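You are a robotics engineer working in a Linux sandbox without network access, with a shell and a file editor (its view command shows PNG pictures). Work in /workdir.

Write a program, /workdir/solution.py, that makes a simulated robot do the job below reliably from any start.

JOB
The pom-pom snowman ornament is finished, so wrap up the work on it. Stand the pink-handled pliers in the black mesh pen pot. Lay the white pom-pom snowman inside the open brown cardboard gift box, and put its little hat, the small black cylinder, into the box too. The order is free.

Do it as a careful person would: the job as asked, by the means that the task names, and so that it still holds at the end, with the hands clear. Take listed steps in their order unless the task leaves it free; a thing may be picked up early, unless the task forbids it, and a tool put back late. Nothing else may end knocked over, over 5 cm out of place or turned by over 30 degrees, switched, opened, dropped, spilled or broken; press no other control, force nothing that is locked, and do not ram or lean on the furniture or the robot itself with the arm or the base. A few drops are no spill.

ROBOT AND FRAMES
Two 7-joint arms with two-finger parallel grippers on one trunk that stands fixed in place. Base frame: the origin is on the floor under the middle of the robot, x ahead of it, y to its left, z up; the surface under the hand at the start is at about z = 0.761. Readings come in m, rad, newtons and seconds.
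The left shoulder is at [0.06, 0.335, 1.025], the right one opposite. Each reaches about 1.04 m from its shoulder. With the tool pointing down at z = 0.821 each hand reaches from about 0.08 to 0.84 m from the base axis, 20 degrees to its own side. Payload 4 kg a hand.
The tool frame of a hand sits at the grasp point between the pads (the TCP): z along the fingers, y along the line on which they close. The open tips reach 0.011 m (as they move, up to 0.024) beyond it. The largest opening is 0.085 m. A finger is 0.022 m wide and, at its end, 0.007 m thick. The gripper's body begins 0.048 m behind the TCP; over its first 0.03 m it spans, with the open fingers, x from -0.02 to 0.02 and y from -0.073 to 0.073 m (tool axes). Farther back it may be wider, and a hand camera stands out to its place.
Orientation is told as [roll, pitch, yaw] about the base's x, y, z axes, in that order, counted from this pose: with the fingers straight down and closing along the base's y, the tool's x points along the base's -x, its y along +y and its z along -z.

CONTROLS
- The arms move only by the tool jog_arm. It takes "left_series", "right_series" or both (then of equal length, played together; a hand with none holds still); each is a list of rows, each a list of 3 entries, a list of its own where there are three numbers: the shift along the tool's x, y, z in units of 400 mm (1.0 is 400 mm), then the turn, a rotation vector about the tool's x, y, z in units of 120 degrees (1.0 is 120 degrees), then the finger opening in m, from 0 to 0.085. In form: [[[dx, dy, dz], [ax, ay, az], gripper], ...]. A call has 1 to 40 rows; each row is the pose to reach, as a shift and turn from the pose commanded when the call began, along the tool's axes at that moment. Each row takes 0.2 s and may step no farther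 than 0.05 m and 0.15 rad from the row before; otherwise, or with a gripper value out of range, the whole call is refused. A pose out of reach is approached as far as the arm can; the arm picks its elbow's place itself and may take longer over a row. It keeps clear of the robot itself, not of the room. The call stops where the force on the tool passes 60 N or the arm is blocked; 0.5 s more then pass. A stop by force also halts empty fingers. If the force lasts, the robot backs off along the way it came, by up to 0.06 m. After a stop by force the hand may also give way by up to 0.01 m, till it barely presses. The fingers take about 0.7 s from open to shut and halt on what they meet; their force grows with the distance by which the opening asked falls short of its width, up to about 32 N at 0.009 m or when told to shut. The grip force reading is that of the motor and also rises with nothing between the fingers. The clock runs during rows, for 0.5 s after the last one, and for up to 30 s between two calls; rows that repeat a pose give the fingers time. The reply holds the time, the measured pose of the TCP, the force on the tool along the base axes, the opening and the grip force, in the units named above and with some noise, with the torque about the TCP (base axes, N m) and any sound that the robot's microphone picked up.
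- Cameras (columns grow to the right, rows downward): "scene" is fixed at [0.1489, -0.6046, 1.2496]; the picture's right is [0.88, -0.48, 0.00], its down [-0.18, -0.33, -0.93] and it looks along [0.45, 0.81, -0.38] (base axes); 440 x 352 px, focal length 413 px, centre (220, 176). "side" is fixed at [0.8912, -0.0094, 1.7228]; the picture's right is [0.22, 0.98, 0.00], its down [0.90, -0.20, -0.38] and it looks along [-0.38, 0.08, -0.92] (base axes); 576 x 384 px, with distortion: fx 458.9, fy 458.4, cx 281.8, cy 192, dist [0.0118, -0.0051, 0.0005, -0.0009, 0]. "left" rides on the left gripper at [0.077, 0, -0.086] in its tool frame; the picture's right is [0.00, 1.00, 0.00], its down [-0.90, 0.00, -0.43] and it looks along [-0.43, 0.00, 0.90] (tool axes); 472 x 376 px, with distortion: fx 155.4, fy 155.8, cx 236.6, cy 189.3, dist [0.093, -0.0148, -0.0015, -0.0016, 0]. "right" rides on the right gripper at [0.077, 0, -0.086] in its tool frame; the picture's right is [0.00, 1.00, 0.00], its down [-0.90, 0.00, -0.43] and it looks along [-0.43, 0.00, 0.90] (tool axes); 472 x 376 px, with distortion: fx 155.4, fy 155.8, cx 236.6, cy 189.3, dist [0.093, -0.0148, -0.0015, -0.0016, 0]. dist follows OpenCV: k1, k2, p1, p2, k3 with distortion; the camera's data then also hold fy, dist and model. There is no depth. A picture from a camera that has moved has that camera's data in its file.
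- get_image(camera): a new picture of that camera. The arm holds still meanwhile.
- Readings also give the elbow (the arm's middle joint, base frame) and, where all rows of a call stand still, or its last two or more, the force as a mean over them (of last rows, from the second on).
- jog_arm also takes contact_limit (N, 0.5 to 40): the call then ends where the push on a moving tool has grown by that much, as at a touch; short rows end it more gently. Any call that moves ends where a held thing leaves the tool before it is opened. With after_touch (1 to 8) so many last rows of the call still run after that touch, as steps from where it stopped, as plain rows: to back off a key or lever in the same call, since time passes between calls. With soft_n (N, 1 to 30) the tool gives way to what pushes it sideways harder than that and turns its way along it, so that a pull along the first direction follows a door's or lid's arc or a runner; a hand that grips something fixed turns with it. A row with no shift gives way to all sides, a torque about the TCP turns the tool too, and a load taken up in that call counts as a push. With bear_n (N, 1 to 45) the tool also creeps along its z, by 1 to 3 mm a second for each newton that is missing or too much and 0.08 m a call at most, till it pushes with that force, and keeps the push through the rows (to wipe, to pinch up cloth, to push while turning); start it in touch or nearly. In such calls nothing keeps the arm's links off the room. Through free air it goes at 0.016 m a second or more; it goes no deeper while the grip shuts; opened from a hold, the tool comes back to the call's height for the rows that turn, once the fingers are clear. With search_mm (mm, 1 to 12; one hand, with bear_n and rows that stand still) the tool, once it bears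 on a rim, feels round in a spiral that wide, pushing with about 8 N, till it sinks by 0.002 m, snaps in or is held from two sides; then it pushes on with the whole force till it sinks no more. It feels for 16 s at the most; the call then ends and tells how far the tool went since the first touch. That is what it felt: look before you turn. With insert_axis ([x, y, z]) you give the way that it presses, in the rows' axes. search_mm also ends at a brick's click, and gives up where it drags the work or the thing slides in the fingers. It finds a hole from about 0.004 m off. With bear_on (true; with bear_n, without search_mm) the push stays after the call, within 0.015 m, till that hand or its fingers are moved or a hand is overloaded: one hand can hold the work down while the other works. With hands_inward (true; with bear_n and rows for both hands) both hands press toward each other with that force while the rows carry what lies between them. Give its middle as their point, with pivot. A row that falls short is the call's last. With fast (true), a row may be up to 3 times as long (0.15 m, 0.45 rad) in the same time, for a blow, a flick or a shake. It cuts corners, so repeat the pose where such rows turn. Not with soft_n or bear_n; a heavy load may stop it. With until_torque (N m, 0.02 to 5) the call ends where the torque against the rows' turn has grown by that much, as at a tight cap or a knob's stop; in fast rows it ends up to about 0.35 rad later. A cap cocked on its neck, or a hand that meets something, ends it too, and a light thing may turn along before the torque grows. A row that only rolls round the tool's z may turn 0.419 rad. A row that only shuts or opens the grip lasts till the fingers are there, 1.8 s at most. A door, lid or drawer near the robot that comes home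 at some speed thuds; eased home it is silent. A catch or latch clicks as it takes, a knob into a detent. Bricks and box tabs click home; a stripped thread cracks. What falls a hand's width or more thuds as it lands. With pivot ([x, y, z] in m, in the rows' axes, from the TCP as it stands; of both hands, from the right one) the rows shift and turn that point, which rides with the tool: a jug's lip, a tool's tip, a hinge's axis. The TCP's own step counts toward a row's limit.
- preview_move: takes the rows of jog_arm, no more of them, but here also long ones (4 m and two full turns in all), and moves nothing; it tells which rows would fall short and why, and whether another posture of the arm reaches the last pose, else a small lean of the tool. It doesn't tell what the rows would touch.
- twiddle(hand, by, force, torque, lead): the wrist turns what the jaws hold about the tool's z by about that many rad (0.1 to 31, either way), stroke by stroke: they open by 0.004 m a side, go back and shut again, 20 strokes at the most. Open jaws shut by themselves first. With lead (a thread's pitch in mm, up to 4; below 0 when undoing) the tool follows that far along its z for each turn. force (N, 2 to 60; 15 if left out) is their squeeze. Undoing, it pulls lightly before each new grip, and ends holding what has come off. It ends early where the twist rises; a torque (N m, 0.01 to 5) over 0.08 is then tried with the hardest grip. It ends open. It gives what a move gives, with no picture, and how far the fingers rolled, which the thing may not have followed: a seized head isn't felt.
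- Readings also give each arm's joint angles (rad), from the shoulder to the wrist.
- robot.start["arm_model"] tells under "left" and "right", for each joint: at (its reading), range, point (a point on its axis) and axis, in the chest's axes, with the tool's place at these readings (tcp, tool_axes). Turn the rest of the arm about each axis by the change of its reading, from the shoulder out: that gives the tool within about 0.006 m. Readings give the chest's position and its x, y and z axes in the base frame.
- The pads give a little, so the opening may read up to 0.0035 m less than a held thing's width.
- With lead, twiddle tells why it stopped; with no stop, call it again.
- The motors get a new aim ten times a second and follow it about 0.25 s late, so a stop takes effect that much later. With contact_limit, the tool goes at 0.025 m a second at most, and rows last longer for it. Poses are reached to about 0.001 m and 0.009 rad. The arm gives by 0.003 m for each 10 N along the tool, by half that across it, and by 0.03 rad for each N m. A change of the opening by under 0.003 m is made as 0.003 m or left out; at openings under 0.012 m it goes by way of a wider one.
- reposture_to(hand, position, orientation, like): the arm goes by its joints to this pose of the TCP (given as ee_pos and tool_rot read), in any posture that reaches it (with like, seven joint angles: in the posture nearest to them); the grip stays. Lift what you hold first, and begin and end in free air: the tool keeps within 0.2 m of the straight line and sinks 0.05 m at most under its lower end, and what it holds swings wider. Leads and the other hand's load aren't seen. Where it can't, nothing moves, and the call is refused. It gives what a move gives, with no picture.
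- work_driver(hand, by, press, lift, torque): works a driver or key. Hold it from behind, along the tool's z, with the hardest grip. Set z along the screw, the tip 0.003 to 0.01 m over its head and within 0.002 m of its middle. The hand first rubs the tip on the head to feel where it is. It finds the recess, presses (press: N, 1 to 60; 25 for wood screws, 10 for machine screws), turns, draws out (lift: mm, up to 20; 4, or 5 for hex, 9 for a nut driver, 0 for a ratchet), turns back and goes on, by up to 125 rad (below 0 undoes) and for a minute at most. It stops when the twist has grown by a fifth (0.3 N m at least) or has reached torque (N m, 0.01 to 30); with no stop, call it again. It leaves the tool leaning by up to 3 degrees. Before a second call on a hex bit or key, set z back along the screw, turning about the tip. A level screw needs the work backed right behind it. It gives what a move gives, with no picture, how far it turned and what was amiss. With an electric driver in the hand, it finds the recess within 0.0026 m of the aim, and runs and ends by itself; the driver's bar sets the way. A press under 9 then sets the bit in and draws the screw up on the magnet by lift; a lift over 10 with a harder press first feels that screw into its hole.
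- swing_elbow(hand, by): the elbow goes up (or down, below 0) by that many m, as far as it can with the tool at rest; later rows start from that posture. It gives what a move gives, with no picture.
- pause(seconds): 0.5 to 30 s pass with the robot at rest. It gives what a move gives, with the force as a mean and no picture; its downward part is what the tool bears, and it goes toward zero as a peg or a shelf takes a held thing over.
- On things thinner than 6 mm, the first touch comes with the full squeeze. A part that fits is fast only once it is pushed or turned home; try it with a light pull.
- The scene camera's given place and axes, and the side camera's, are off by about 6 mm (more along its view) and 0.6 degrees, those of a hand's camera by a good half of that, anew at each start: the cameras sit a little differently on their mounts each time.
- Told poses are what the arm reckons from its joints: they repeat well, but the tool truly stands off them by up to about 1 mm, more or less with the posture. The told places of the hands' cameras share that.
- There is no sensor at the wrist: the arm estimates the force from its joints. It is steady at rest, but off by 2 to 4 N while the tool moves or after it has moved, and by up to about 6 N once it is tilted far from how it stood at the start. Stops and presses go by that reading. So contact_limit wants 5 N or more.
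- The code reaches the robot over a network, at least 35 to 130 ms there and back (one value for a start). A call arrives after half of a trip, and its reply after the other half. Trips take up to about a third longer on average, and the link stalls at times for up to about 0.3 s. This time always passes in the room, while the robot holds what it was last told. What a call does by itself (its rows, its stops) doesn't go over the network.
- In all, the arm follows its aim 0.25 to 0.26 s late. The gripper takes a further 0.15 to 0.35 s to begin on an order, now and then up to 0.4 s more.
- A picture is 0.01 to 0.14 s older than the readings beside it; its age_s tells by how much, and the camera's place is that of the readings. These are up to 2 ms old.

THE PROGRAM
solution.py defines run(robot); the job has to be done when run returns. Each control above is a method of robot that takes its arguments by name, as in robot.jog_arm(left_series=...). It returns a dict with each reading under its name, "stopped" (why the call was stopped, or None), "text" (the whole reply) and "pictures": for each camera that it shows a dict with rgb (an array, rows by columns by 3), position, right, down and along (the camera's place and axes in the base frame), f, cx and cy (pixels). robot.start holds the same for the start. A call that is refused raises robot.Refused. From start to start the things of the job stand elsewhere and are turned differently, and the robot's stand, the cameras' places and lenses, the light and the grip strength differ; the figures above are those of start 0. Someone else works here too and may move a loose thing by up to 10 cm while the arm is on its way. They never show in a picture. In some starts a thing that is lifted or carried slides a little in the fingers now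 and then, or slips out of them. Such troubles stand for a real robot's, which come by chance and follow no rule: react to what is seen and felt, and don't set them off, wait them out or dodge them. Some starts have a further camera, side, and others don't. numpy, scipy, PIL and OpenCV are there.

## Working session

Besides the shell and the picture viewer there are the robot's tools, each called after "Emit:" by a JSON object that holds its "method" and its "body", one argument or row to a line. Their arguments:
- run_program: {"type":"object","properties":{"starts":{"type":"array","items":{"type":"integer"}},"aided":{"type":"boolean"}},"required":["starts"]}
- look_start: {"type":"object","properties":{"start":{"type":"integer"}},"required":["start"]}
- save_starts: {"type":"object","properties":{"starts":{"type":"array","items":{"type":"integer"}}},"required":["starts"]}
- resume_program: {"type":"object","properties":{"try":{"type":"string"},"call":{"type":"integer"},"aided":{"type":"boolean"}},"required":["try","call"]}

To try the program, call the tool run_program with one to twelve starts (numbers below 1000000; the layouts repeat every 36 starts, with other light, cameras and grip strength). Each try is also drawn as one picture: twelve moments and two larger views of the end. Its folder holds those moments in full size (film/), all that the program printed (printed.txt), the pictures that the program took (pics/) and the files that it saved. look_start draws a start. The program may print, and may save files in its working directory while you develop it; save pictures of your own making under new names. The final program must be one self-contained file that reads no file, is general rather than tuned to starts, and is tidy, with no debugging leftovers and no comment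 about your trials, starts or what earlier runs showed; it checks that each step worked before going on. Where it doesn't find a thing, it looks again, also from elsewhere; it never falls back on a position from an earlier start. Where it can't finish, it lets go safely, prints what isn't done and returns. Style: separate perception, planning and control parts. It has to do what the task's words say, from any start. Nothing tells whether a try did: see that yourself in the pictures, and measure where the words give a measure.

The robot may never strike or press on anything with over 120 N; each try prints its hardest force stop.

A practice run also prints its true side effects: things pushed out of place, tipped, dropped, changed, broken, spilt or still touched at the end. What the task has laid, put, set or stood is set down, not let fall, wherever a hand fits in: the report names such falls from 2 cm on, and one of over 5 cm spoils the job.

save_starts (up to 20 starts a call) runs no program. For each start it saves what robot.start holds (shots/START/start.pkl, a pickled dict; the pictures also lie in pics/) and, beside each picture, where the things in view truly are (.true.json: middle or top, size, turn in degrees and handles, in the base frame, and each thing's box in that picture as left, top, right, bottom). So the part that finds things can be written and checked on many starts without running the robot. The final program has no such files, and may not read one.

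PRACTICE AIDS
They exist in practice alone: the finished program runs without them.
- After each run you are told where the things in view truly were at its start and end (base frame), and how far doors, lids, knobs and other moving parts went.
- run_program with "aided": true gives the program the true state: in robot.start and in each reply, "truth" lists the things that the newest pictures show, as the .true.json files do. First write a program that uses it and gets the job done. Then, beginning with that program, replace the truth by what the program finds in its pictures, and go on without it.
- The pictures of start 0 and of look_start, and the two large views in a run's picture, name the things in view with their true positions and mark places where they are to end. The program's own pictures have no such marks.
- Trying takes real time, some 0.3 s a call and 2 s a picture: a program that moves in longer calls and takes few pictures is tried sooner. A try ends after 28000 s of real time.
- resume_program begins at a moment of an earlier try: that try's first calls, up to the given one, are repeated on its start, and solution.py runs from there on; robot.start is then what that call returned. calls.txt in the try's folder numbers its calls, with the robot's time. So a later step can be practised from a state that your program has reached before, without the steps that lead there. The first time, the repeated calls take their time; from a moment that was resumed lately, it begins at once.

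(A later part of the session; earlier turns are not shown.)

```bash
cd /workdir && cat src/23_scene.py
```

```text
def standing_poses(pot):
    """Ways in which the pliers can stand in the pot, jaws down."""
    toward, spin, foot = combinations(IN_POT[0].headings, np.arange(-60, 91, 30) * DEG, (0.008, -0.010, -0.028)).T
    at_rim = 0.027 - 0.017 * np.abs(np.sin(spin))
    slant = np.arctan2(at_rim - foot, POT_HEIGHT - POT_FLOOR)
    tips = pot[:3, 3] + POT_FLOOR * UP + foot[:, None] * level(toward)
    return frame(tips, yaw_pitch_roll(toward, np.pi / 2 + slant, spin))


def is_inside(name, pose, container):
    """Whether a thing in this pose is where the job wants it."""
    local = np.linalg.inv(container) @ pose
    if name == "pliers":
        waist = carry(local, [-0.09, 0, 0])
        return np.hypot(*waist[:2]) < POT_RADIUS and waist[2] < POT_HEIGHT + 0.015 and local[2, 0] < -0.7
    centres = carry(local, BALL_CENTRES if name == "snowman" else np.zeros((1, 3)))
    return bool((np.abs(centres) < BOX_SIZE * [0.5, 0.5, 0.9]).all())


@dataclass
class Load:
    """The thing in a hand."""
    name: str
    side: str
    in_hand: np.ndarray     # its pose in the tool frame
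    astray: bool = False    # whether the hand's camera last showed that it is not there


class Scene:
    """All that has been seen so far, and where the things of the job are believed to be."""

    MEMORY = 16         # views that a search draws on
    MOVED = 0.008       # a smaller shift is put down to the cameras
    ON_TABLE, ON_TOP = (0.0,), (0.012, 0.030, 0.050, 0.070)     # heights at which things are looked for

    def __init__(self, cameras, models):
        self.models, self.calibration = models, Calibration(cameras)
        self.tints = {name: [] for name in cameras}
        self.views, self.poses, self.load = [], {}, None
        self.kinds = dict(KINDS)                # the form that each thing is in
        self.since = dict.fromkeys(KINDS, 0)    # first view taken after each thing last moved
        self.last_places = {}
        self.cargo = {}                         # of a container that has moved: its old pose and what was in it

    def add(self, pictures, readings):
        """Takes in pictures of one moment; gives their views."""
        views = [View(name, picture, self.calibration.mounts, robot_parts(readings, self.models, name),
                      self.tints[name]) for name, picture in pictures.items()]
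        if self.load:
            self._follow_load(views, tool_pose(readings, self.load.side))
        self.calibration.learn(views)
        self.views += views
        return views

    def _follow_load(self, views, tool):
        """Sees how the load sits between the pads, then blanks it out of the views."""
        load, kind = self.load, KINDS[self.load.name]
        slender = load.name == "pliers"     # a small turn in the hand takes their tip a long way
        for view in (view for view in views if view.name == load.side):
            expected = tool @ load.in_hand
            pose = fit_held(load.name, views, tool, expected)
            matches = agreement(kind, views, pose) > (0.7 if slender else 1) * kind.enough
            load.astray = not matches and (slender or Patch(view, kind, pose).belies(pose))
            if matches and displacement(kind, expected, pose) > (0.5 if slender else 1) * self.MOVED:
                load.in_hand = np.linalg.inv(tool) @ pose
        for view in views:
            parts = [carry(tool @ load.in_hand, part) for parts in kind.layers.values() for part in parts]
            view.clear &= cv2.dilate(view.mask(parts), disc(5)) == 0

    def forget(self, name, keep=0):
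        """A thing has moved; only the last few views may still show it."""
        if name in self.poses:
            self.last_places[name] = carry(self.poses.pop(name), KINDS[name].middle)
        self.since[name], self.kinds[name] = len(self.views) - keep, KINDS[name]

    def take(self, name, side, in_hand):
        self.forget(name)
        self.load = Load(name, side, in_hand)

    def part_with(self, tool):
        """The load has left the hand."""
        self.forget(self.load.name)
        self.last_places[self.load.name], self.load = tool[:3, 3], None

    def _best_views(self, name, pose):
        return best_views(self.views[self.since[name]:], carry(pose, KINDS[name].middle), 8, 0.04)

    def is_stowed(self, name):
        container = CONTAINERS.get(name)
        return (name in self.poses and container in self.poses
                and is_inside(name, self.poses[name], self.poses[container]))

    def _is_other_thing(self, name, pose, views):
        """Whether a find is better explained by something else that looks alike."""
        if name not in LOOKALIKES:
            return False
        middle = carry(pose, KINDS[name].middle)
        if "pot" in self.poses and np.linalg.norm((middle - self.poses["pot"][:3, 3])[:2]) < POT_RADIUS + 0.005:
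            return True
        if "pliers" in self.poses and np.linalg.norm(middle - carry(self.poses["pliers"], [-0.008, 0, 0])) < 0.015:
            return True
        if name == "snowman" and not shows_both_balls(views, pose):
            return True
        other = LOOKALIKES[name]
        rival = fit(other, views, frame([*middle[:2], TABLE_Z + other.rest]))
        return (np.linalg.norm((rival[:3, 3] - middle)[:2]) < other.points[:, 0].max()
                and evidence(other, views, rival) > evidence(KINDS[name], views, pose))

    def _settle(self, name):
        """Sharpens a find; it lies flat on the table unless views from several sides clearly speak against that."""
        views = self._best_views(name, self.poses[name])
        kind, pose = fit_form(FORMS[name], self.kinds[name], views, self.poses[name])
        if name == "pliers":
            kind, pose = right_way_round(kind, views, pose)
        if name in CONTAINERS and len(distinct(views, 0.10)) >= 3:
            flat = fit(kind, views, frame([*pose[:2, 3], TABLE_Z + kind.rest], turn(heading(pose[:3, 0]) * UP)))
            loose = fit(kind, views, pose, LOOSE if name == "pliers" else RISE)
            loose = raised(loose, max(TABLE_Z - lowest(loose, kind.points), 0))
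            rise = np.max(carry(loose, kind.points)[:, 2] - carry(flat, kind.points)[:, 2])
            flat_evidence, loose_evidence = evidence(kind, views, flat), evidence(kind, views, loose)
            pose = loose if rise > 0.007 and loose_evidence - flat_evidence > 0.1 * abs(loose_evidence) else flat
        self.kinds[name], self.poses[name] = kind, pose

    def _find_in_box(self, name, views):
        kind, box = IN_BOX[name], self.poses["box"]
        views = [view.through(carry(box, BOX_OPENING)) for view in best_views(views, box[:3, 3], 6, 0.04)]
        if not views:
            return None
        poses = [fit(kind, views, guess) for guess in guesses(kind, views, box[2, 3] + BOX_FLOOR, 2)]
        pose = max(poses, key=lambda pose: evidence(kind, views, pose))
        return pose if agreement(kind, views, pose) > kind.enough and is_inside(name, pose, box) else None

    def _find_in_pot(self, name, views):
        pot = self.poses["pot"]
        views = best_views(views, pot[:3, 3] + POT_HEIGHT * UP, 6, 0.04)
        if not views:
            return None
        over_pot = replace(IN_POT[0], solid=[cylinder(POT_RADIUS, POT_HEIGHT, 0.15)])
        patches = [Patch(view, over_pot, pot) for view in views]
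        poses = sorted(standing_poses(pot), key=lambda pose: -sum(patch.score(pose) for patch in patches))
        for guess in poses[:3]:
            kind, pose = fit_form(IN_POT, IN_POT[0], views, guess, LOOSE)
            if agreement(kind, views, pose) > kind.enough and is_inside(name, pose, pot):
                return pose
        return None

    def _find_at(self, name, views, rises):
        """The best find at some heights over the table, as form and pose; an unlikely one needs more witnesses."""
        on_table, last_place = rises == self.ON_TABLE, self.last_places.get(name)
        anchor = self.poses["box"][:3, 3] if last_place is None and "box" in self.poses else last_place
        free = SLIDE if on_table else RISE if name == "hat" else LOOSE
        best, best_merit = None, KINDS[name].enough
        for form, rise in itertools.product(FORMS[name][::4], rises):
            for guess in guesses(form, views, TABLE_Z + rise, 5 if on_table and form is KINDS[name] else 2):
                near = best_views(views, carry(guess, form.middle), 10, 0.04)
                if not near or agreement(form, near, guess) < 0.3 * form.enough:
                    continue
                kind, pose = fit_form(FORMS[name], form, near, guess, free)
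                distance = 0 if anchor is None else np.linalg.norm((carry(pose, kind.middle) - anchor)[:2])
                likely = name == "box" or last_place is not None and distance < 0.18
                merit = agreement(kind, near, pose) - 0.6 * max(distance - 0.35, 0)
                if (merit > best_merit and witnesses(kind, near, pose) >= (3 if not on_table else 1 if likely else 2)
                        and not self._is_other_thing(name, pose, near)):
                    best, best_merit = (kind, pose), merit
        return best

    def search(self, name):
        """Looks for a thing in the views taken since it last moved; tells whether it was found."""
        views, container = self.views[self.since[name]:], CONTAINERS.get(name)
        if not views:
            return False
        if container in self.poses:
            pose = self._find_in_box(name, views) if container == "box" else self._find_in_pot(name, views)
            if pose is not None:
                self.poses[name] = pose
                return True
        views = views[-self.MEMORY:]
        find = self._find_at(name, views, self.ON_TABLE)
        if find is None and container and len(distinct(views, 0.10)) >= 3:
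            find = self._find_at(name, views, self.ON_TOP)
        if find is not None:
            self.kinds[name], self.poses[name] = find
            self._settle(name)
            if name in self.cargo:
                self._bring_along(name, *self.cargo.pop(name))
        return find is not None

    def _bring_along(self, container, before, contents):
        """A container was found upright in a new place, so what was in it has gone with it."""
        now = self.poses[container]
        swing = wrap(2 * (heading(now[:3, 0]) - heading(before[:3, 0]))) / 2
        motion = frame(now[:3, 3], turn(swing * UP)) @ frame(-before[:3, 3])
        self.poses.update({name: motion @ pose for name, pose in contents.items()})

    def examine(self, name):
        """Goes over a find again once it has been seen from close by; tells whether it stands."""
        self._settle(name)
        if self._is_other_thing(name, self.poses[name], self._best_views(name, self.poses[name])):
            del self.poses[name]
        return name in self.poses

    def sight(self, name, views):
        """The largest share of a thing's place that any of the views shows in some detail."""
        pose = self.poses[name]
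        patches = [Patch(view, self.kinds[name], pose) for view in views]
        return max(patch.judge(pose)[0] * (patch.scale > 250) for patch in patches)

    def confirm(self, name, views):
        """Whether new views show a thing where it was; if so, they sharpen its pose."""
        kind, before = self.kinds[name], self.poses[name]
        merit, now = agreement(kind, views, before), fit(kind, views, before)
        gone = merit < 0.4 * kind.enough and (name in CONTAINERS.values()
                                              or any(Patch(view, kind, before).belies(before) for view in views))
        if gone or (displacement(kind, before, now) > self.MOVED and agreement(kind, views, now) > merit + 0.15):
            return False
        self.poses[name] = fit(kind, self._best_views(name, before), before)
        return True

    def review(self, views):
        """Checks the known things against new views; gives the names of those that are no longer in place."""
        moved = []
        for name in [name for name in self.poses if not self.is_stowed(name)]:
            if self.sight(name, views) < 0.45 or self.confirm(name, views):
                continue
            contents = {thing: self.poses[thing] for thing, container in CONTAINERS.items()
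                        if container == name and self.is_stowed(thing)}
            self.cargo[name] = self.poses[name], contents
            for thing in [name, *contents]:
                self.forget(thing, keep=len(views))
            self.search(name)
            moved.append(name)
        return moved

    def heights(self, grid, without):
        """How high things stand over each cell (0 where nothing does), where thin clutter lies, and bare paper."""
        views = best_views(self.views, np.r_[grid.xy.mean(axis=(0, 1)), TABLE_Z], 12, 0.12)
        heights, known = np.zeros(grid.shape, np.float32), np.zeros(grid.shape, np.uint8)
        for name, pose in self.poses.items():
            kind = self.kinds[name]
            known |= footprint(grid, carry(pose, np.r_[PLIERS_HEAD, PLIERS_JAWS] if name == "pliers" else kind.points))
            for part in [] if name in without else kind.solid:
                stamp(heights, grid, carry(pose, part))

        def hull(cue, rise, least, thickness=0.0, kind=None):
            filled = np.uint8(consensus(views, cue, grid.plane(TABLE_Z + rise), kind) > least)
            return cv2.morphologyEx(filled, cv2.MORPH_OPEN, disc(thickness / 2 / grid.cell))

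        def widened(cells, distance):
            return cv2.dilate(cells, disc(distance / grid.cell))

        for rise in np.arange(0.024, 0.11, 0.012):
            np.maximum(heights, hull("red", rise, 0.7, 0.006) * (TABLE_Z + rise + 0.006), out=heights)
        yarn = hull("woolly", YARN_RADIUS, 0.45, 0.05, YARN) & (widened(known, 0.004) == 0)
        yarn = cv2.morphologyEx(yarn, cv2.MORPH_OPEN, disc(0.025 / grid.cell))
        np.maximum(heights, widened(yarn, 0.006) * (TABLE_Z + 2 * YARN_RADIUS), out=heights)
        beyond_table = widened(hull("clutter", 0.0, 0.5, 0.10), 0.02)
        box_shadow = hull("brown", 0.006, 0.3) & widened(known, 0.04)
        open_table = (widened(known | box_shadow, 0.005) | beyond_table) == 0
        lumps = hull("clutter", 0.010, 0.75, 0.016) & open_table
        np.maximum(heights, lumps * (TABLE_Z + 0.018), out=heights)
        return heights, hull("clutter", 0.003, 0.35) & open_table, hull("bare", 0.0, 0.6)


def footprint(grid, points):
    cells = (points[:, 1::-1] - grid.low[::-1]) / grid.cell
    mask = np.zeros(grid.shape, np.uint8)
    return cv2.fillConvexPoly(mask, cv2.convexHull(np.int32(np.rint(cells))), 1)


def stamp(heights, grid, part):
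    """Raises a height map to the top of a convex part."""
    levels = np.linspace(part[:, 2].mean(), part[:, 2].max(), 6)
    for low, high in zip(np.r_[0, levels[1:]], levels[1:]):
        np.maximum(heights, footprint(grid, part[part[:, 2] >= low]) * np.float32(high), out=heights)
```

```bash
cd /workdir && cat src/50_job.py
```

```text
# ======================================================================================
# The job
# ======================================================================================

SETBACKS = (Setback, ValueError, LookupError, cv2.error)    # an odd picture can upset the numerics, too


class Job:
    """Stows the things one after the other, checks each step, and begins it anew after a setback."""

    ATTEMPTS = 9
    MIDDLE = np.array([0.65, 0.10, TABLE_Z])    # of the part of the table that the arms reach

    def __init__(self, robot):
        self.rig = Rig(robot)
        self.scene = Scene(robot.start["pictures"], {side: arm.model for side, arm in self.rig.arms.items()})
        self.scene.add(robot.start["pictures"], robot.start)
        self.arm = self.rig.arms["left"]    # the arm at work
        self.parked = set()
        self.grasp = None                   # how the load was taken
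        self.origin = None                  # the tool pose at which it was taken

    # ---- moving about ----

    @property
    def centre(self):
        return self.scene.poses["box"][:3, 3] if "box" in self.scene.poses else self.MIDDLE

    def outline(self, arm):
        """Points of a hand and its load in the tool frame."""
        points, load = hand_points(arm.opening, 0.012), self.scene.load
        if load and load.side == arm.side:
            points = np.r_[points, carry(load.in_hand, KINDS[load.name].points)]
        return points

    def over(self, tool, height=SAFE_Z):
        return over(self.arm.model, tool, self.outline(self.arm), height)

    def rise(self):
        """Lifts the hand at work straight up, clear of everything."""
        goal = self.over(self.arm.pose)
        if goal[2, 3] > self.arm.pose[2, 3] + 0.004:
            self.arm.move(goal, step=0.02)

    def travel(self, goal):
        self.rise()
        self.arm.travel(goal, self.outline(self.arm))

    def use(self, side):
        """Puts one arm to work and parks the other."""
        for other in set(SIDES) - {side} - self.parked:
            self.arm = self.rig.arms[other]
            self.travel(park_pose(self.arm.model, self.centre))
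            self.parked.add(other)
        self.arm = self.rig.arms[side]
        self.parked.discard(side)

    # ---- looking ----

    def look(self, everywhere=False):
        """Looks with the hand at work, and with the fixed cameras too; gives the things that have moved."""
        cameras = [self.arm.side] + (self.rig.fixed_cameras if everywhere else [])
        views = self.scene.add({camera: self.rig.picture(camera) for camera in cameras}, self.rig.readings)
        return self.scene.review(views)

    def check(self, name=None, everywhere=False):
        """Looks whether a thing is still in its place, and feels whether the load is still in the hand."""
        if name in self.look(everywhere):
            raise Setback(f"the cameras show the {name} out of place")
        load = self.scene.load
        if load and not self.arm.holds(self.grasp.grip.widths):
            raise Setback(f"the fingers no longer hold the {load.name} as they did")

    def sides_near(self, place, distance=0.85):
        distances = {side: np.linalg.norm((place - arm.model.shoulder)[:2]) for side, arm in self.rig.arms.items()}
        return [side for side in SIDES if distances[side] <= max(distance, min(distances.values()))]

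    def look_from(self, side, viewpoint, everywhere=False):
        """Takes a look from a viewpoint, or from as near to it as the hand gets."""
        try:
            self.use(side)
            self.travel(self.over(viewpoint))
        except Setback:
            if self.scene.load:
                raise
        self.look(everywhere)

    def survey(self):
        self.scene.search("box")
        for side in self.sides_near(self.centre):
            first, second = survey_poses(self.scene.models[side], self.centre)
            self.look_from(side, first)
            self.look_from(side, second, everywhere=True)
        for name in KINDS:
            self.scene.search(name)

    def viewpoints(self, name):
        """Ever more places from which to look for a thing, with the hand to use."""
        last_place = self.scene.last_places.get(name, self.centre)
        for place in [last_place] + [self.MIDDLE + [0, y, 0] for y in (0.0, -0.3, 0.3, 0.6)]:
            near = self.sides_near(place, 0.75)
            side = self.arm.side if self.scene.load or self.arm.side in near else near[0]
            model = self.scene.models[side]
            close = list(close_viewpoints(model, place)) if place is last_place else []
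            for viewpoint in close + survey_poses(model, place):
                yield side, viewpoint

    def locate(self, *names):
        """Makes sure that the poses of some things are known."""
        viewpoints = {name: self.viewpoints(name) for name in names}
        while missing := [name for name in names if name not in self.scene.poses and not self.scene.search(name)]:
            side, viewpoint = next(viewpoints[missing[0]], (None, None))
            if side is None:
                raise DeadEnd(f"the {missing[0]} was not found")
            self.look_from(side, viewpoint, everywhere=True)

    # ---- picking up ----

    def fetch(self, name):
        """Takes a thing in a way that suits its container; where there is none, it is moved to a better place."""
        scene, container = self.scene, CONTAINERS[name]
        for other in set(KINDS) - set(scene.poses):
            scene.search(other)
        set_downs = SET_DOWNS[container](scene, name)
        if grasp := plan_grasp(scene, name, SIDES, set_downs):
            return self.pick(name, grasp, set_downs)
        set_downs = TableSetDowns(scene, name)
        if grasp := plan_grasp(scene, name, SIDES, set_downs):
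            self.pick(name, grasp, set_downs)
            self.lay_down(set_downs.best(self.arm.model, self.grasp)[1])
            raise Setback("it lay badly and had to be moved first")
        if name == "pliers" and (drag := plan_drag(scene)):
            self.draw_clear(*drag)
            raise Setback("they lay badly and had to be drawn clear first")
        raise DeadEnd(f"no way was found to take it to the {container}")

    def draw_clear(self, side, tool, shift):
        self.use(side)
        self.arm.opening = 0.0
        self.travel(self.over(tool))
        self.check("pliers")
        self.arm.move(raised(tool, 0.03), step=0.02)
        if self.arm.feel(raised(tool, -0.004)) > 0.012:
            raise Setback("the hand met something on its way down to the pliers")
        self.arm.drag(shift)
        self.scene.forget("pliers")

    def pick(self, name, grasp, set_downs):
        scene = self.scene
        self.use(grasp.side)
        arm = self.arm
        arm.opening = grasp.grip.ready
        self.travel(self.over(grasp.tool(scene.poses[name]), SAFE_Z + 0.04))
        self.check(name)
        if not scene.examine(name):
            raise Setback("what looked like it from afar is something else")
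        grasp = plan_grasp(scene, name, [arm.side], set_downs)
        if grasp is None:
            raise Setback("seen from close by, the hand has no room to take it")
        arm.opening = grasp.grip.ready

        def goal():
            return off_the_table(grasp.tool(scene.poses[name]), grasp.grip)

        self.travel(self.over(goal()))
        self.check(name)
        arm.move(raised(goal(), 0.06), step=0.02)
        self.check(name)
        arm.move(raised(goal(), 0.055))
        if arm.feel(goal()) > 0.005:
            raise Setback(f"the hand met something on its way down to the {name}")
        self.check(name)
        arm.grip(grasp.grip.shut)
        if not arm.holds(grasp.grip.widths):
            arm.grip(grasp.grip.ready)
            scene.forget(name)
            raise Setback(f"the fingers did not close on the {name}")
        self.grasp, self.origin = grasp, arm.pose
        scene.take(name, arm.side, grasp.in_hand)
        self.rise()
        self.check()

    # ---- setting down ----

    def choose_set_down(self):
        """The tool pose for letting go, in the container's frame."""
        load = self.scene.load
        container = CONTAINERS[load.name]
        if load.astray:
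            raise Setback(f"the {load.name} does not show between the fingers")
        self.locate(container)
        grasp = Grasp(load.side, self.grasp.grip, load.in_hand)
        tool = SET_DOWNS[container](self.scene, load.name).best(self.arm.model, grasp)[1]
        if tool is None:
            raise DeadEnd(f"no way was found to put the {load.name} into the {container}")
        return np.linalg.inv(self.scene.poses[container]) @ tool

    def place(self):
        scene, arm, name = self.scene, self.arm, self.scene.load.name
        container = CONTAINERS[name]
        spot = self.choose_set_down()

        def goal():
            return scene.poses[container] @ spot

        self.travel(lookout(arm.model, goal(), self.outline(arm)))
        self.check(container, everywhere=True)
        for _ in range(3):
            spot, in_hand = self.choose_set_down(), scene.load.in_hand
            self.travel(self.over(goal()))
            self.check(container, everywhere=container == "pot")
            if scene.load.in_hand is in_hand and not scene.load.astray:
                break
        else:
            raise DeadEnd(f"the {name} kept shifting in the fingers")
        rim = carry(scene.poses[container], KINDS[container].points)[:, 2].max()
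        entry = self.over(goal(), rim + 0.012)
        arm.move(entry, step=0.02)
        self.check(container)
        arm.move(self.over(goal(), rim + 0.010))
        if arm.feel(self.over(goal(), rim - 0.025)) > 0.005:
            raise Setback(f"the {name} met the rim of the {container}")
        self.check(container, everywhere=container == "pot")
        if arm.feel(goal()) > 0.012:
            raise Setback(f"the {name} met something in the {container}")
        self.check(container, everywhere=container == "pot")
        self.let_go(self.grasp.grip.release)
        if container == "pot":
            arm.move(drawn_back(arm.pose), step=0.015)
        else:
            arm.move(raised(arm.pose, 0.04), step=0.004)    # slowly, so that the fingers draw no wool up
        self.rise()
        self.look(everywhere=True)

    def let_go(self, opening):
        self.arm.grip(opening)
        self.scene.part_with(self.arm.pose)

    def lay_down(self, tool):
        """Sets the load down on the table."""
        self.travel(self.over(tool))
        self.arm.move(raised(tool, 0.05), step=0.02)
        self.arm.feel(tool)
        self.let_go(self.grasp.grip.ready)
        self.rise()

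    # ---- the whole ----

    def recover(self, give_back):
        """After a setback: gets the hand clear, and puts back a load that it is not sure of."""
        scene = self.scene
        if scene.load and self.arm.is_empty():
            scene.part_with(self.arm.pose)
        self.rise()
        self.look(everywhere=True)
        if scene.load and (give_back or scene.load.astray or not self.arm.holds(self.grasp.grip.widths)):
            self.lay_down(self.origin)
            self.look(everywhere=True)

    def is_stowed(self, name):
        self.locate(CONTAINERS[name], name)
        return self.scene.is_stowed(name)

    def stow(self, name):
        """Gets one thing into its container; tells whether it is there."""
        setbacks = []
        while len(setbacks) < self.ATTEMPTS and sum(isinstance(setback, DeadEnd) for setback in setbacks) < 3:
            try:
                if setbacks:
                    again = len(setbacks) > 1 and setbacks[-1].args == setbacks[-2].args
                    self.recover(give_back=again or isinstance(setbacks[-1], DeadEnd))
                if not self.scene.load:
                    if self.is_stowed(name):
                        return True
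                    self.fetch(name)
                self.place()
                if self.is_stowed(name):
                    return True
                raise Setback(f"it did not end up in the {CONTAINERS[name]}")
            except SETBACKS as setback:
                print(f"Setback with the {name}: {setback}.")
                setbacks.append(setback)
        self.clear_hand()
        return False

    def clear_hand(self):
        """Leaves the hand empty and clear of everything."""
        for _ in range(3):
            try:
                return self.recover(give_back=True)
            except SETBACKS as setback:
                print(f"Setback while clearing the hand: {setback}.")

    def run(self):
        try:
            self.survey()
        except SETBACKS as setback:
            print(f"Setback while surveying the table: {setback}.")
        stowed = [name for name in CONTAINERS if self.stow(name)]
        still_stowed = [name for name in stowed if self.stow(name)]
        for name, container in CONTAINERS.items():
            print(f"{'Done' if name in still_stowed else 'Not done'}: the {name} into the {container}.")


def run(robot):
    Job(robot).run()
```

```bash
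cd /workdir && cat src/22_fit.py
```

```text
@dataclass
class Kind:
    """What a thing looks like: convex parts in its own frame, by colour cue; the first cue is the main one."""
    layers: dict
    solid: list             # convex parts that a hand has to keep clear of
    rest: float             # height of its frame over what it lies on
    headings: np.ndarray
    covers: tuple           # cues of what may stand in front of it
    enough: float = 0.5     # the least agreement at which it counts as found
    badge: float = 0.4      # how much of the agreement hangs on the second cue
    spread: float = 0.0     # the angle by which the pliers stand open
    meshed: bool = False    # whether half-transparent walls join its parts

    @property
    def points(self):
        return np.concatenate(self.solid)

    @property
    def middle(self):
        return (self.points.min(axis=0) + self.points.max(axis=0)) / 2


def handle_parts(spread):
    lines = [(np.c_[HANDLE_LINE * [1, side], np.zeros(len(HANDLE_LINE))] - PLIERS_PIVOT) @ turn(side * spread / 2 * UP)
             + PLIERS_PIVOT for side in (1, -1)]
    bead = sphere(HANDLE_RADIUS, 30)
    return [np.r_[a + bead, b + bead] for line in lines for a, b in zip(line, line[1:])]


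def pliers_kind(spread):
    handles = handle_parts(spread)
    return Kind({"pink": handles, "black": [PLIERS_JAWS]}, handles + [PLIERS_HEAD, PLIERS_JAWS],
                PLIERS_HEAD[:, 2].max(), np.arange(0, 360, 10) * DEG, ("brown", "red"), 0.50, spread=spread)


def standing_pliers_kind(spread):
    """The ends of the handles, which show over the rim of the pot."""
    ends = [part for part in handle_parts(spread) if part[:, 0].mean() < -0.09]
    return Kind({"pink": ends}, ends, 0.0, np.arange(0, 360, 30) * DEG, ("red",), 0.40, spread=spread)


def rim_parts():
    rings = np.stack([circle(radius, z, 16) for radius in (POT_RADIUS - 0.003, POT_RADIUS)
                      for z in (POT_HEIGHT - 0.005, POT_HEIGHT)], axis=1)
    return list(np.concatenate([rings, np.roll(rings, 1, axis=0)], axis=1))


def wall_parts():
    (x, y), heights = BOX_SIZE[:2] / 2, (0, BOX_SIZE[2])
    return [wall for side in (1, -1) for wall in (cuboid((side * x, side * (x - BOX_WALL)), (-y, y), heights),
                                                  cuboid((-x, x), (side * y, side * (y - BOX_WALL)), heights))]


def ball_parts(fluff):
    return [centre + sphere(radius + fluff) for centre, radius in zip(BALL_CENTRES, BALL_RADII)]


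HAT_PART = cylinder(HAT_RADIUS, -HAT_HEIGHT / 2, HAT_HEIGHT / 2)
POT_BASE = cylinder(POT_RADIUS, 0, POT_FLOOR)
PLIERS_HEAD = cuboid((-0.047, -0.015), (-0.010, 0.010), (-0.005, 0.005))
PLIERS_JAWS = np.r_[PLIERS_HEAD[4:], cuboid((0,), (-0.003, 0.003), (-0.003, 0.003))]
FLAT_DISC = cylinder(0.019, 0, 0.002)
YARN_RADIUS = 0.046
YARN_BALL = sphere(YARN_RADIUS)
ROUND = np.zeros(1)
KINDS = {
    "box": Kind({"brown": [np.concatenate(wall_parts())]}, wall_parts(),
                0.0, np.arange(0, 180, 15) * DEG, ("fluffy", "red", "black", "pink"), 0.60),
    "pot": Kind({"mesh": [POT_BASE], "wire": rim_parts()}, [POT_BASE] + rim_parts(),
                0.0, ROUND, ("brown", "red", "pink"), 0.42, badge=0.8, meshed=True),
    "pliers": pliers_kind(0.0),
    "snowman": Kind({"fluffy": ball_parts(FLUFF), "orange": [NOSE + sphere(0.004, 30)]}, ball_parts(0),
                    BALL_RADII[0], np.arange(0, 360, 20) * DEG, ("gaudy", "glare"), 0.38, badge=0.3),
    "hat": Kind({"black": [HAT_PART]}, [HAT_PART], HAT_HEIGHT / 2, ROUND, ("brown", "red", "pink"), 0.50),
}
FORMS = {name: [kind] for name, kind in KINDS.items()}
FORMS["pliers"] += [pliers_kind(spread) for spread in np.arange(4, 39, 4) * DEG]
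YARN = Kind({"woolly": [YARN_BALL]}, [YARN_BALL], YARN_RADIUS, ROUND, ("brown", "red", "glare"))
LOOKALIKES = {"hat": Kind({"black": [FLAT_DISC]}, [FLAT_DISC], 0.0, ROUND, KINDS["hat"].covers), "snowman": YARN}
IN_POT = [standing_pliers_kind(spread) for spread in np.arange(0, 17, 4) * DEG]
IN_BOX = {
    "hat": replace(KINDS["hat"], covers=()),
    "snowman": replace(KINDS["snowman"], layers={"pale": ball_parts(FLUFF)}, covers=(), enough=0.45),
}
BOX_OPENING = cuboid(*np.outer(BOX_SIZE[:2] / 2 - BOX_WALL, (-1, 1)), BOX_SIZE[2:])
CONTAINERS = {"hat": "box", "snowman": "box", "pliers": "pot"}


def silhouette(outlines, shape):
    """The share of each pixel that convex point sets cover."""
    mask = np.zeros(shape, np.uint8)
    for points in np.int32(np.rint(outlines * 16)):
        cv2.fillConvexPoly(mask, cv2.convexHull(points), 255, cv2.LINE_AA, 4)
    return mask / np.float32(255)


def uncovered(view, kind):
    """Where a view would show this kind of thing if it were there."""
    return view.clear * (1 - view.cue(*kind.covers))


class Patch:
    """The part of a view around a thing, ready for comparing poses of that thing with it."""

    def __init__(self, view, kind, pose):
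        self.view, self.kind = view, kind
        self.parts = {cue: np.array(parts) for cue, parts in kind.layers.items()}
        pixels = view.project(carry(pose, kind.points))
        self.scale = view.scale(carry(pose, kind.middle))
        margin, size = 0.03 * self.scale + 3, np.array(view.shape[::-1])
        self.corner = np.clip(pixels.min(axis=0) - margin, 0, size - 2).astype(int)
        end = np.clip(pixels.max(axis=0) + margin, self.corner + 2, size).astype(int)
        window = np.s_[self.corner[1]:end[1], self.corner[0]:end[0]]
        self.clear, in_sight = np.float32(view.clear[window]), uncovered(view, kind)[window]
        found = {cue: view.cue(cue)[window] for cue in self.parts}
        self.pros = {cue: found[cue] * self.clear for cue in self.parts}
        self.cons = {cue: (1 - found[cue]) * in_sight for cue in self.parts}
        self.gains = {cue: blur(self.pros[cue] - self.cons[cue], 1.2) for cue in self.parts}

    def _outlines(self, pose, cue):
        return self.view.project(carry(pose, self.parts[cue])) - self.corner

    def score(self, pose):
        """Pixels that speak for a pose, less those that speak against it."""
        return sum(np.vdot(silhouette(self._outlines(pose, cue), gain.shape), gain)
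                   for cue, gain in self.gains.items())

    def belies(self, pose):
        """Whether a good part of the thing's place is in sight and shows little of its main colour."""
        cue = next(iter(self.parts))
        inside = silhouette(self._outlines(pose, cue), self.clear.shape)
        return np.vdot(inside, self.cons[cue] - 3 * self.pros[cue]) > 0.2 * inside.sum()

    def _nudged(self, outlines, cue):
        """Outlines shifted by the pixel or two that a camera's place may be off."""
        gain = self.gains[cue]
        scores = cv2.matchTemplate(np.pad(gain, 2), silhouette(outlines, gain.shape), cv2.TM_CCORR)
        return outlines + np.subtract(cv2.minMaxLoc(scores)[3], 2)

    def judge(self, pose):
        """How much of the thing is in sight, and how well its colours fill its outline and end there."""
        sights, contrasts, badge = [], [], self.kind.badge
        walls = self.view.project(carry(pose, self.kind.points))[None] - self.corner
        walls = silhouette(walls[:int(self.kind.meshed)], self.clear.shape)
        for cue, pros in self.pros.items():
            outlines = self._nudged(self._outlines(pose, cue), cue)
            inside = silhouette(outlines, self.clear.shape)
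            core = inside * blur(inside, 1.2) ** 3
            around = (cv2.dilate(inside, disc(max(2.5, 0.008 * self.scale)))
                      * (1 - cv2.dilate(np.maximum(inside, walls), disc(1))))
            framed = np.mean((outlines >= 0).all(axis=-1) & (outlines < self.clear.shape[::-1]).all(axis=-1))
            seen, seen_around = np.vdot(core, pros + self.cons[cue]), np.vdot(around, self.clear)
            sights.append(framed * seen / (core.sum() + 0.1))
            contrasts.append(np.vdot(core, pros) / (seen + 0.1) - np.vdot(around, pros) / (seen_around + 1))
        if len(sights) == 1:
            return sights[0], contrasts[0]
        return sights[0] * (1 - badge * (1 - sights[1])), contrasts[0] * (1 - badge * sights[1] * (1 - contrasts[1]))


SLIDE, RISE, LOOSE = [0, 1, 5], [0, 1, 2, 5], [0, 1, 2, 3, 4, 5]    # of three shifts and three turns
BETWEEN_PADS = [0, 2, 4]


def fit(kind, views, pose, free=SLIDE, about=None, stiffness=0.01):
    """The pose nearby at which the thing's outline suits the views best.

    It is free to shift and turn along some axes of a frame, by default upright ones at its middle.
    """
    patches = [patch for patch in (Patch(view, kind, pose) for view in views) if patch.clear.any()]
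    about = frame(carry(pose, kind.middle)) if about is None else about
    relative, reach = np.linalg.inv(about) @ pose, np.ptp(kind.points, axis=0).max() / 2
    free = [axis for axis in free if axis < 3 or len(kind.headings) > 1]

    def posed(values):
        step = np.zeros(6)
        step[free] = values
        return about @ frame(step[:3], turn(step[3:] / reach)) @ relative

    def cost(values):
        moved = posed(values)
        return np.sum(stiffness * (1000 * values) ** 2) - sum(patch.score(moved) for patch in patches)

    values = np.zeros(len(free))
    for size in (0.006, 0.002):
        simplex = values + size * np.r_[np.zeros((1, len(free))), np.eye(len(free))]
        values = optimize.minimize(cost, values, method="Nelder-Mead",
                                   options=dict(initial_simplex=simplex, xatol=size / 8, fatol=np.inf)).x
    return posed(values)


def evidence(kind, views, pose):
    return sum(Patch(view, kind, pose).score(pose) for view in views)


def fit_form(forms, kind, views, pose, free=SLIDE):
    """Like fit, for a thing that has several forms; gives the form that suits best and its pose."""
    pose = fit(kind, views, pose, free)
    for _ in forms[1:]:
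        best = max(forms, key=lambda form: evidence(form, views, pose) * (1 - 0.3 * form.spread))
        if best is kind:
            break
        kind, pose = best, fit(best, views, pose, free)
    return kind, pose


def right_way_round(kind, views, pose):
    """Form and pose of the pliers; their handles look much the same when they are turned end for end."""
    turned = pose @ frame([2 * HANDLE_LINE[3, 0], 0, 0], turn(np.pi * UP))
    finds = (kind, pose), fit_form(FORMS["pliers"], KINDS["pliers"], views, turned)
    return max(finds, key=lambda find: evidence(find[0], views, find[1]))


def fit_held(name, views, tool, expected):
    """Like fit, for a thing between the pads; the heavy jaws of the pliers may have swung far down."""
    kind = KINDS[name]
    if name != "pliers":
        return fit(kind, views, expected, BETWEEN_PADS, tool, stiffness=1.0)
    hinge, swings = tool @ frame(0.008 * UP), np.arange(-60, 61, 5)
    poses = hinge @ frame(rotation=turn(np.outer(swings * DEG, [0, 1, 0]))) @ np.linalg.inv(hinge) @ expected
    scores = [evidence(kind, views, pose) for pose in poses] - np.abs(swings)
    return fit(kind, views, poses[np.argmax(scores)], LOOSE, hinge, stiffness=np.array([2, 1, 2, 0.3, 0.3, 0.3]))


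def displacement(kind, before, after):
    """How far a thing's points lie apart in two poses, on average."""
    return np.linalg.norm(carry(after, kind.points) - carry(before, kind.points), axis=1).mean()


def agreement(kind, views, pose):
    """From 0 to 1: how well the views that have the thing in sight bear out this pose."""
    patches = [Patch(view, kind, pose) for view in views]
    sight, contrast = np.reshape([patch.judge(pose) for patch in patches], (-1, 2)).T
    weights = sight ** 2 * np.minimum([patch.scale / 500 for patch in patches], 1) ** 2
    return np.sum(weights * contrast) / (np.sum(weights) + 0.05)


def witnesses(kind, views, pose):
    """From how many viewpoints a thing is seen in this pose."""
    verdicts = {view: Patch(view, kind, pose).judge(pose) for view in views}
    return len(distinct([view for view, (sight, contrast) in verdicts.items()
                         if sight > 0.4 and contrast > 0.6 * kind.enough], 0.10))


def shows_both_balls(views, pose):
    """Whether head and body of a snowman each look fluffy in one view at least."""
    cores = [(centre + sphere(0.8 * radius))[None] for centre, radius in zip(carry(pose, BALL_CENTRES), BALL_RADII)]
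    return all(any(view.sample(view.cue("fluffy") * view.clear, core).mean() > 0.6 for view in views)
               for core in cores)


def consensus(views, cue, plane, kind=None):
    """The mean of a cue over the views that see each point of a plane, sharper views counting more."""
    total, seen = 0, 0
    for view in views:
        weight = np.minimum(view.focal[0] / np.maximum(view.depth(plane), 0.05) / 500, 1.5) ** 2
        found = view.cue(cue) * view.clear
        total = total + weight * view.sample(found, plane)
        seen = seen + weight * view.sample(np.maximum(found, uncovered(view, kind)) if kind else view.clear, plane)
    return np.float32(total / (seen + 0.2))


def guesses(kind, views, base, count):
    """The likeliest poses of a thing that lies at a height, found by its outline from above."""
    grid, half = Grid(*WORK_AREA, 0.003), 40
    poses = [frame(UP * (base + kind.rest), turn(angle * UP)) @ frame(kind.middle * [-1, -1, 0])
             for angle in kind.headings]
    scores = np.zeros((len(poses),) + grid.shape, np.float32)
    for weight, (cue, parts) in zip((1.0, 0.25), kind.layers.items()):
        found = consensus(views, cue, grid.plane(base + kind.rest + np.mean(parts, axis=(0, 1))[2]), kind)
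        for score, pose in zip(scores, poses):
            inside = silhouette(carry(pose, parts)[..., 1::-1] / grid.cell + half, (2 * half + 1,) * 2)
            around = cv2.dilate(inside, disc(4)) - cv2.dilate(inside, disc(1))
            score += weight * cv2.filter2D(found, -1, inside / inside.sum() - around / around.sum())
    results = []
    for _ in range(count):
        k, i, j = np.unravel_index(scores.argmax(), scores.shape)
        results.append(shifted(poses[k], np.r_[grid.xy[i, j], 0]))
        alike = np.abs(wrap(kind.headings - kind.headings[k])) < 60 * DEG
        scores[alike, max(i - 10, 0):i + 11, max(j - 10, 0):j + 11] = -1
    return results
```

```bash
cd /workdir && cat src/20_views.py; cat dev/per.py
```

```text
# ======================================================================================
# Perception
# ======================================================================================

def ramp(values, zero, one):
    """0 at one threshold, 1 at the other, linear between."""
    return np.clip((values - zero) / (one - zero), 0, 1).astype(np.float32)


def blur(image, sigma):
    return cv2.GaussianBlur(image, (0, 0), sigma)


def disc(radius):
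    reach = int(np.ceil(radius))
    steps = np.arange(-reach, reach + 1)
    return (np.hypot(*np.meshgrid(steps, steps)) <= radius + 0.01).astype(np.uint8)


class Grid:
    """Square cells over a part of the table; rows run along x, columns along y."""

    def __init__(self, low, high, cell):
        self.low, self.cell = np.array(low[:2], float), cell
        xs, ys = (np.arange(a, b, cell) for a, b in zip(self.low, high))
        self.xy = np.stack(np.meshgrid(xs, ys, indexing="ij"), axis=-1)
        self.shape = self.xy.shape[:2]

    @classmethod
    def around(cls, centre, reach, cell):
        return cls(centre[:2] - reach, centre[:2] + reach, cell)

    def plane(self, z):
        return np.dstack([self.xy, np.full(self.shape, z)])

    def index(self, points):
        cells = np.rint((points[..., :2] - self.low) / self.cell).astype(int)
        return tuple(np.clip(cells[..., k], 0, self.shape[k] - 1) for k in (0, 1))


class View:
    """An undistorted picture, its camera's place, and what each pixel looks like."""

    def __init__(self, name, picture, mounts, robot_parts, tints):
        self.name, self.mounts = name, mounts
        axes = np.array([picture["right"], picture["down"], picture["along"]]).T
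        self.told_pose = frame(picture["position"], Rotation.from_matrix(axes).as_matrix())
        self.focal = np.array([picture["f"], picture.get("fy", picture["f"])])
        self.centre = np.array([picture["cx"], picture["cy"]]) - 0.5
        lens = np.array([[self.focal[0], 0, self.centre[0]], [0, self.focal[1], self.centre[1]], [0, 0, 1]])
        self.shape = picture["rgb"].shape[:2]
        source = cv2.initUndistortRectifyMap(lens, np.array(picture.get("dist", np.zeros(5)), float), None,
                                             lens, self.shape[::-1], cv2.CV_32FC1)
        rgb = cv2.remap(np.float32(picture["rgb"]), *source, cv2.INTER_LINEAR, None, cv2.BORDER_REPLICATE)
        framed = cv2.remap(np.ones(self.shape, np.uint8), *source, cv2.INTER_NEAREST) > 0
        margin = disc(5 if name in SIDES else 7)
        self.clear = framed & ~cv2.dilate(self.mask(robot_parts), margin).astype(bool)
        cues = colour_cues(rgb, paper_colour(self, rgb, tints))
        self.light = np.float16(cues.pop("light"))
        self._packed = {name: zlib.compress(np.uint8(np.rint(255 * cue)), 1) for name, cue in cues.items()}

    def cue(self, *names):
        """From 0 to 1: how much each pixel looks like any of some materials."""
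        cues = (np.frombuffer(zlib.decompress(self._packed[name]), np.uint8).reshape(self.shape) for name in names)
        return functools.reduce(np.maximum, cues, np.uint8(0)) / np.float32(255)

    def through(self, opening):
        """The same view, cut down to what shows through an opening."""
        view = copy.copy(self)
        view.clear = self.clear & (self.mask([opening]) > 0)
        return view

    @property
    def pose(self):
        return self.told_pose @ self.mounts[self.name]

    def project(self, points):
        """Pixels of points; those behind the camera land far outside the picture."""
        pose = self.pose
        local = (points - pose[:3, 3]) @ pose[:3, :3]
        return np.clip(local[..., :2] / np.maximum(local[..., 2:], 0.005) * self.focal, -2e4, 2e4) + self.centre

    def rays(self, pixels):
        """Directions of pixels in the camera's frame."""
        flat = (pixels - self.centre) / self.focal
        return np.concatenate([flat, np.ones(flat.shape[:-1] + (1,))], axis=-1)

    def depth(self, points):
        return (points - self.pose[:3, 3]) @ self.pose[:3, 2]

    def scale(self, point):
        """Pixels to the metre at a point."""
        return self.focal[0] / max(self.depth(point), 0.05)

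    def sample(self, image, points):
        """The image's values at a table of points, 0 outside the picture."""
        return cv2.remap(np.float32(image), np.float32(self.project(points)), None, cv2.INTER_LINEAR)

    def mask(self, parts):
        """The pixels covered by convex parts."""
        mask = np.zeros(self.shape, np.uint8)
        for part in parts:
            if self.depth(part).max() > 0.02:
                outline = cv2.convexHull(np.float32(self.project(part)))
                cv2.fillConvexPoly(mask, np.int32(np.rint(outline * 16)), 1, shift=4)
        return mask


def distinct(views, apart):
    """The first of the views from each viewpoint."""
    chosen = []
    for view in views:
        if all(np.linalg.norm(view.told_pose[:3, 3] - other.told_pose[:3, 3]) > apart for other in chosen):
            chosen.append(view)
    return chosen


def best_views(views, place, count, apart):
    """The views that show a place best, from viewpoints that lie apart."""
    around = place + circle(0.04, count=8)[None]
    merits = {view: view.sample(view.clear, around).mean() * min(view.scale(place), 1000) for view in views}
    return distinct(sorted((view for view in reversed(views) if merits[view] > 0), key=merits.get, reverse=True),
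                    apart)[:count]


def robot_parts(readings, models, camera):
    """Convex parts of both arms, as far as they can hide something from this camera."""
    parts = []
    for side, model in models.items():
        tool = tool_pose(readings, side)
        hand = gripper_parts(min(readings[side + "_grip_width"], FULL_OPENING))
        parts += [carry(tool, part) for part in hand + ([] if camera == side else WRIST_PARTS)]
        if camera != side:
            joints = model.chain(np.array(readings[side + "_joint angles"]))[1][1::2]
            parts += [np.r_[a + sphere(0.075, 30), b + sphere(0.075, 30)] for a, b in zip(joints, joints[1:])]
    return parts


WORK_AREA = (0.15, -0.50), (1.15, 0.95)


def paper_colour(view, rgb, tints):
    """The colour of the paper that covers the table; tints collects what this camera made of it."""
    plane = Grid((0.30, -0.30), (0.95, 0.80), 0.008).plane(TABLE_Z)
    colours = view.sample(blur(rgb, 1.0), plane)[view.sample(view.clear, plane) > 0.99] + 1
    colours = colours[colours.max(axis=1) < 1.5 * colours.min(axis=1)]
    brightness, tint = 180.0, np.ones(3)
    if len(colours) > 50:
        colours = colours[colours.mean(axis=1) >= 0.6 * np.percentile(colours.mean(axis=1), 90)]
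        brightness = np.median(colours.mean(axis=1))
        tint = np.median(colours / colours.mean(axis=1, keepdims=True), axis=0)
        if brightness * tint.max() < 240:
            tints.append(tint)
    return np.float32(brightness * (np.median(tints, axis=0) if tints else tint))


def colour_cues(rgb, paper):
    """Maps from 0 to 1 that tell how much each pixel looks like each material."""
    logs = np.log((rgb + 6) / (paper + 6))
    light = logs.mean(axis=2)
    smooth = blur(logs, 0.7)
    warm, yellow = smooth[..., 0] - smooth[..., 1], smooth[..., 1] - smooth[..., 2]
    hue = yellow / np.maximum(warm, 0.1)
    tint = blur(warm + yellow, 0.8)
    grey = ramp(np.hypot(warm, yellow), 0.40, 0.22)
    white, cool = grey * ramp(blur(light, 2.0), -1.1, -0.8), ramp(tint, -0.015, -0.045)
    dark = ramp(light, -0.25, -0.65) * grey
    lines = ramp(blur(cv2.morphologyEx(light, cv2.MORPH_BLACKHAT, disc(7)), 0.8), 0.12, 0.45) * grey
    fine = blur(light, 0.6)
    speckle = np.minimum(blur(cv2.morphologyEx(fine, cv2.MORPH_TOPHAT, disc(3.5)), 2.0),
                         blur(cv2.morphologyEx(fine, cv2.MORPH_BLACKHAT, disc(3.5)), 2.0))
    cues = dict(
        light=light,
        brown=(np.minimum(ramp(yellow, 0.08, 0.22), ramp(warm, 0.03, 0.11))
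               * ramp(hue, 0.6, 0.85) * ramp(warm, 0.70, 0.55)),
        pink=ramp(warm, 0.15, 0.50) * ramp(hue, -0.15, -0.35),
        red=ramp(warm, 0.35, 0.70) * ramp(np.abs(hue), 0.40, 0.25),
        orange=ramp(warm, 0.30, 0.55) * ramp(hue, 0.25, 0.45) * ramp(light, -0.9, -0.7),
        black=ramp(light, -0.55, -1.00) * grey,
        mesh=np.maximum(dark, lines),
        wire=np.maximum(lines, dark - cv2.erode(dark, disc(3))),
        woolly=white * cool * ramp(speckle, 0.004, 0.012),
        fluffy=white * np.maximum(cool * ramp(speckle, 0.008, 0.022),
                                  ramp(tint, 0.15, 0.08) * ramp(speckle, 0.035, 0.060)),
        gaudy=ramp(tint, 0.05, 0.10),
        glare=ramp(blur(rgb.max(axis=2), 1.5), 225, 245),
    )
    coloured = ramp(np.hypot(warm, yellow), 0.12, 0.25)
    cues["clutter"] = np.maximum(coloured, cues["black"]) * np.where(warm > 0.1, ramp(hue, -0.3, -0.1), 1)
    cues["pale"] = 1 - np.maximum(cues["brown"], cues["black"])
    cues["bare"] = (1 - coloured) * ramp(light, -0.8, -0.5)
    return cues
import sys,glob,time,pickle
sys.path.insert(0,'/workdir/dev')
from common import save,tile,label
import common
for f in sorted(glob.glob('/workdir/src/[0-3]*.py')): exec(compile(open(f).read(),f,'exec'))
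np.set_printoptions(precision=1,suppress=True,linewidth=220)
_vi=View.__init__
def _vinit(s,name,p,*a):
    _vi(s,name,p,*a); K=np.array([[s.focal[0],0,s.centre[0]],[0,s.focal[1],s.centre[1]],[0,0,1]]); s.rgb=cv2.undistort(p['rgb'],K,np.array(p.get('dist',np.zeros(5)),float))
View.__init__=_vinit
def logs():
    return sorted(glob.glob('/workdir/runs/007_start1/log.pkl')+glob.glob('/workdir/runs/007_start18/log.pkl')+glob.glob('/workdir/runs/008*/log.pkl'))
def load_views(path):
    L=pickle.load(open(path,'rb')); st=L['start']
    models={s:Kinematics(st,s) for s in SIDES}
    cal=Calibration(st['pictures']); mounts=cal.mounts
    views=[]; tints={n:[] for n in st['pictures']}
    for n,p in st['pictures'].items():
        v=View(n,p,mounts,robot_parts(st,models,n),tints[n]); v.tag='start'; views.append(v)
    for e in L['log']:
        v=View(e['cam'],e['pic'],mounts,robot_parts(e['readings'],models,e['cam']),tints[e['cam']]); v.tag=e['tag']; v.truth=e['truth']; views.append(v)
    return views,cal,L['log'][-1]['truth']
def shown(v):
    im=v.rgb.copy()
    im[~v.clear]=im[~v.clear]*0.7+np.array([0,0,70])
    return im
NAMES={'box':'gift box','pot':'pen pot','pliers':'cutting pliers','snowman':'pom-pom snowman','hat':'toy hat crown','yarn':'yarn ball'}
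def true_pose(name,T):
    t=T[NAMES[name]]; c=np.array(t['centre']); k=KINDS[name]
    yaw=t.get('yaw',0)*DEG if name in('box','pliers') else 0
    if name=='snowman':
        yaw=(20 if abs(T['glue gun']['yaw']-48)<10 else -25)*DEG if 'glue gun' in T else 20*DEG
        c=c-0.018*level(yaw)
    if name=='pliers': c=c+0.078*level(yaw)+0.0098*level(yaw-np.pi/2)
    return frame([c[0],c[1],TABLE_Z+k.rest],turn(yaw*UP))
def err(name,p,T):
    t=true_pose(name,T); m=[-0.12,0,0] if name=='pliers' else [0,0,0]
    d=(carry(p,m)-carry(t,m))
    if name in('pliers','snowman','box'): d=d@t[:3,:3]
    a=wrap(heading(p[:3,0])-heading(t[:3,0]))
    if name=='box': a=wrap(2*a)/2
    return np.r_[d[:2]*1e3,a/DEG]
def draw(v,name,p,im=None,col=(0,255,0),z=2):
    if im is None: im=cv2.resize(shown(v),None,fx=z,fy=z,interpolation=cv2.INTER_CUBIC)
    for part in sum(KINDS[name].layers.values(),[]):
        h=cv2.convexHull(np.float32((v.project(carry(p,part))+.5)*z-.5)); cv2.polylines(im,[np.int32(h*16)],True,col,1,cv2.LINE_AA,4)
    return im
def crop(v,name,p,size=(240,200),z=2,im=None):
    c=(v.project(carry(p,KINDS[name].middle))+.5)*z
    return cv2.getRectSubPix(draw(v,name,p,z=z) if im is None else im,size,np.clip(c,0,2000).tolist())
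def load_scene(path,upto=None):
    L=pickle.load(open(path,'rb')); st=L['start']
    sc=Scene(st['pictures'],{s:Kinematics(st,s) for s in SIDES})
    for v in sc.add(st['pictures'],st): v.tag='start'
    for e in L['log']:
        if upto and not upto(e): break
        sc.add({e['cam']:e['pic']},e['readings'])[0].tag=e['tag']
    return sc,L['log'][-1]['truth'],L
def hmap(sc,grid,without):
    h,c,b=sc.heights(grid,without)
    im=cv2.applyColorMap(np.uint8(np.clip((h-TABLE_Z)/0.11,0,1)*255),cv2.COLORMAP_TURBO)[...,::-1].copy(); im[h==0]=255; im[(c>0)&(h==0)]=90
    return im[::-1,::-1]
class Run:
    def __init__(s,name,calibrate=6):
        L=pickle.load(open(f'/workdir/runs/{name}/log.pkl','rb')); s.name=name; s.log=L['log']; s.start=L['start']
        s.models={k:Kinematics(s.start,k) for k in SIDES}; s.sc=Scene(s.log[0]['pics'],s.models)
        for e in s.log[:calibrate]: s.sc.add(e['pics'],e['readings'])
    def views(s,i):
        e=s.log[i]; vs=[View(n,p,s.sc.calibration.mounts,robot_parts(e['readings'],s.models,n),s.sc.tints[n]) for n,p in e['pics'].items()]
        return vs
    def pose(s,i,name):
        return next(e['poses'][name] for e in s.log[i::-1] if name in e['poses'])
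def gray(a): return np.uint8(np.dstack([np.clip(a,0,1)]*3)*255)
def around(v,point,im,half=0.075,size=160):
    c=v.project(np.array(point)); r=half*v.scale(np.array(point)); k=size/2/r
    return cv2.warpAffine(im,np.array([[k,0,size/2-k*c[0]],[0,k,size/2-k*c[1]]]),(size,size),flags=cv2.INTER_CUBIC)
```

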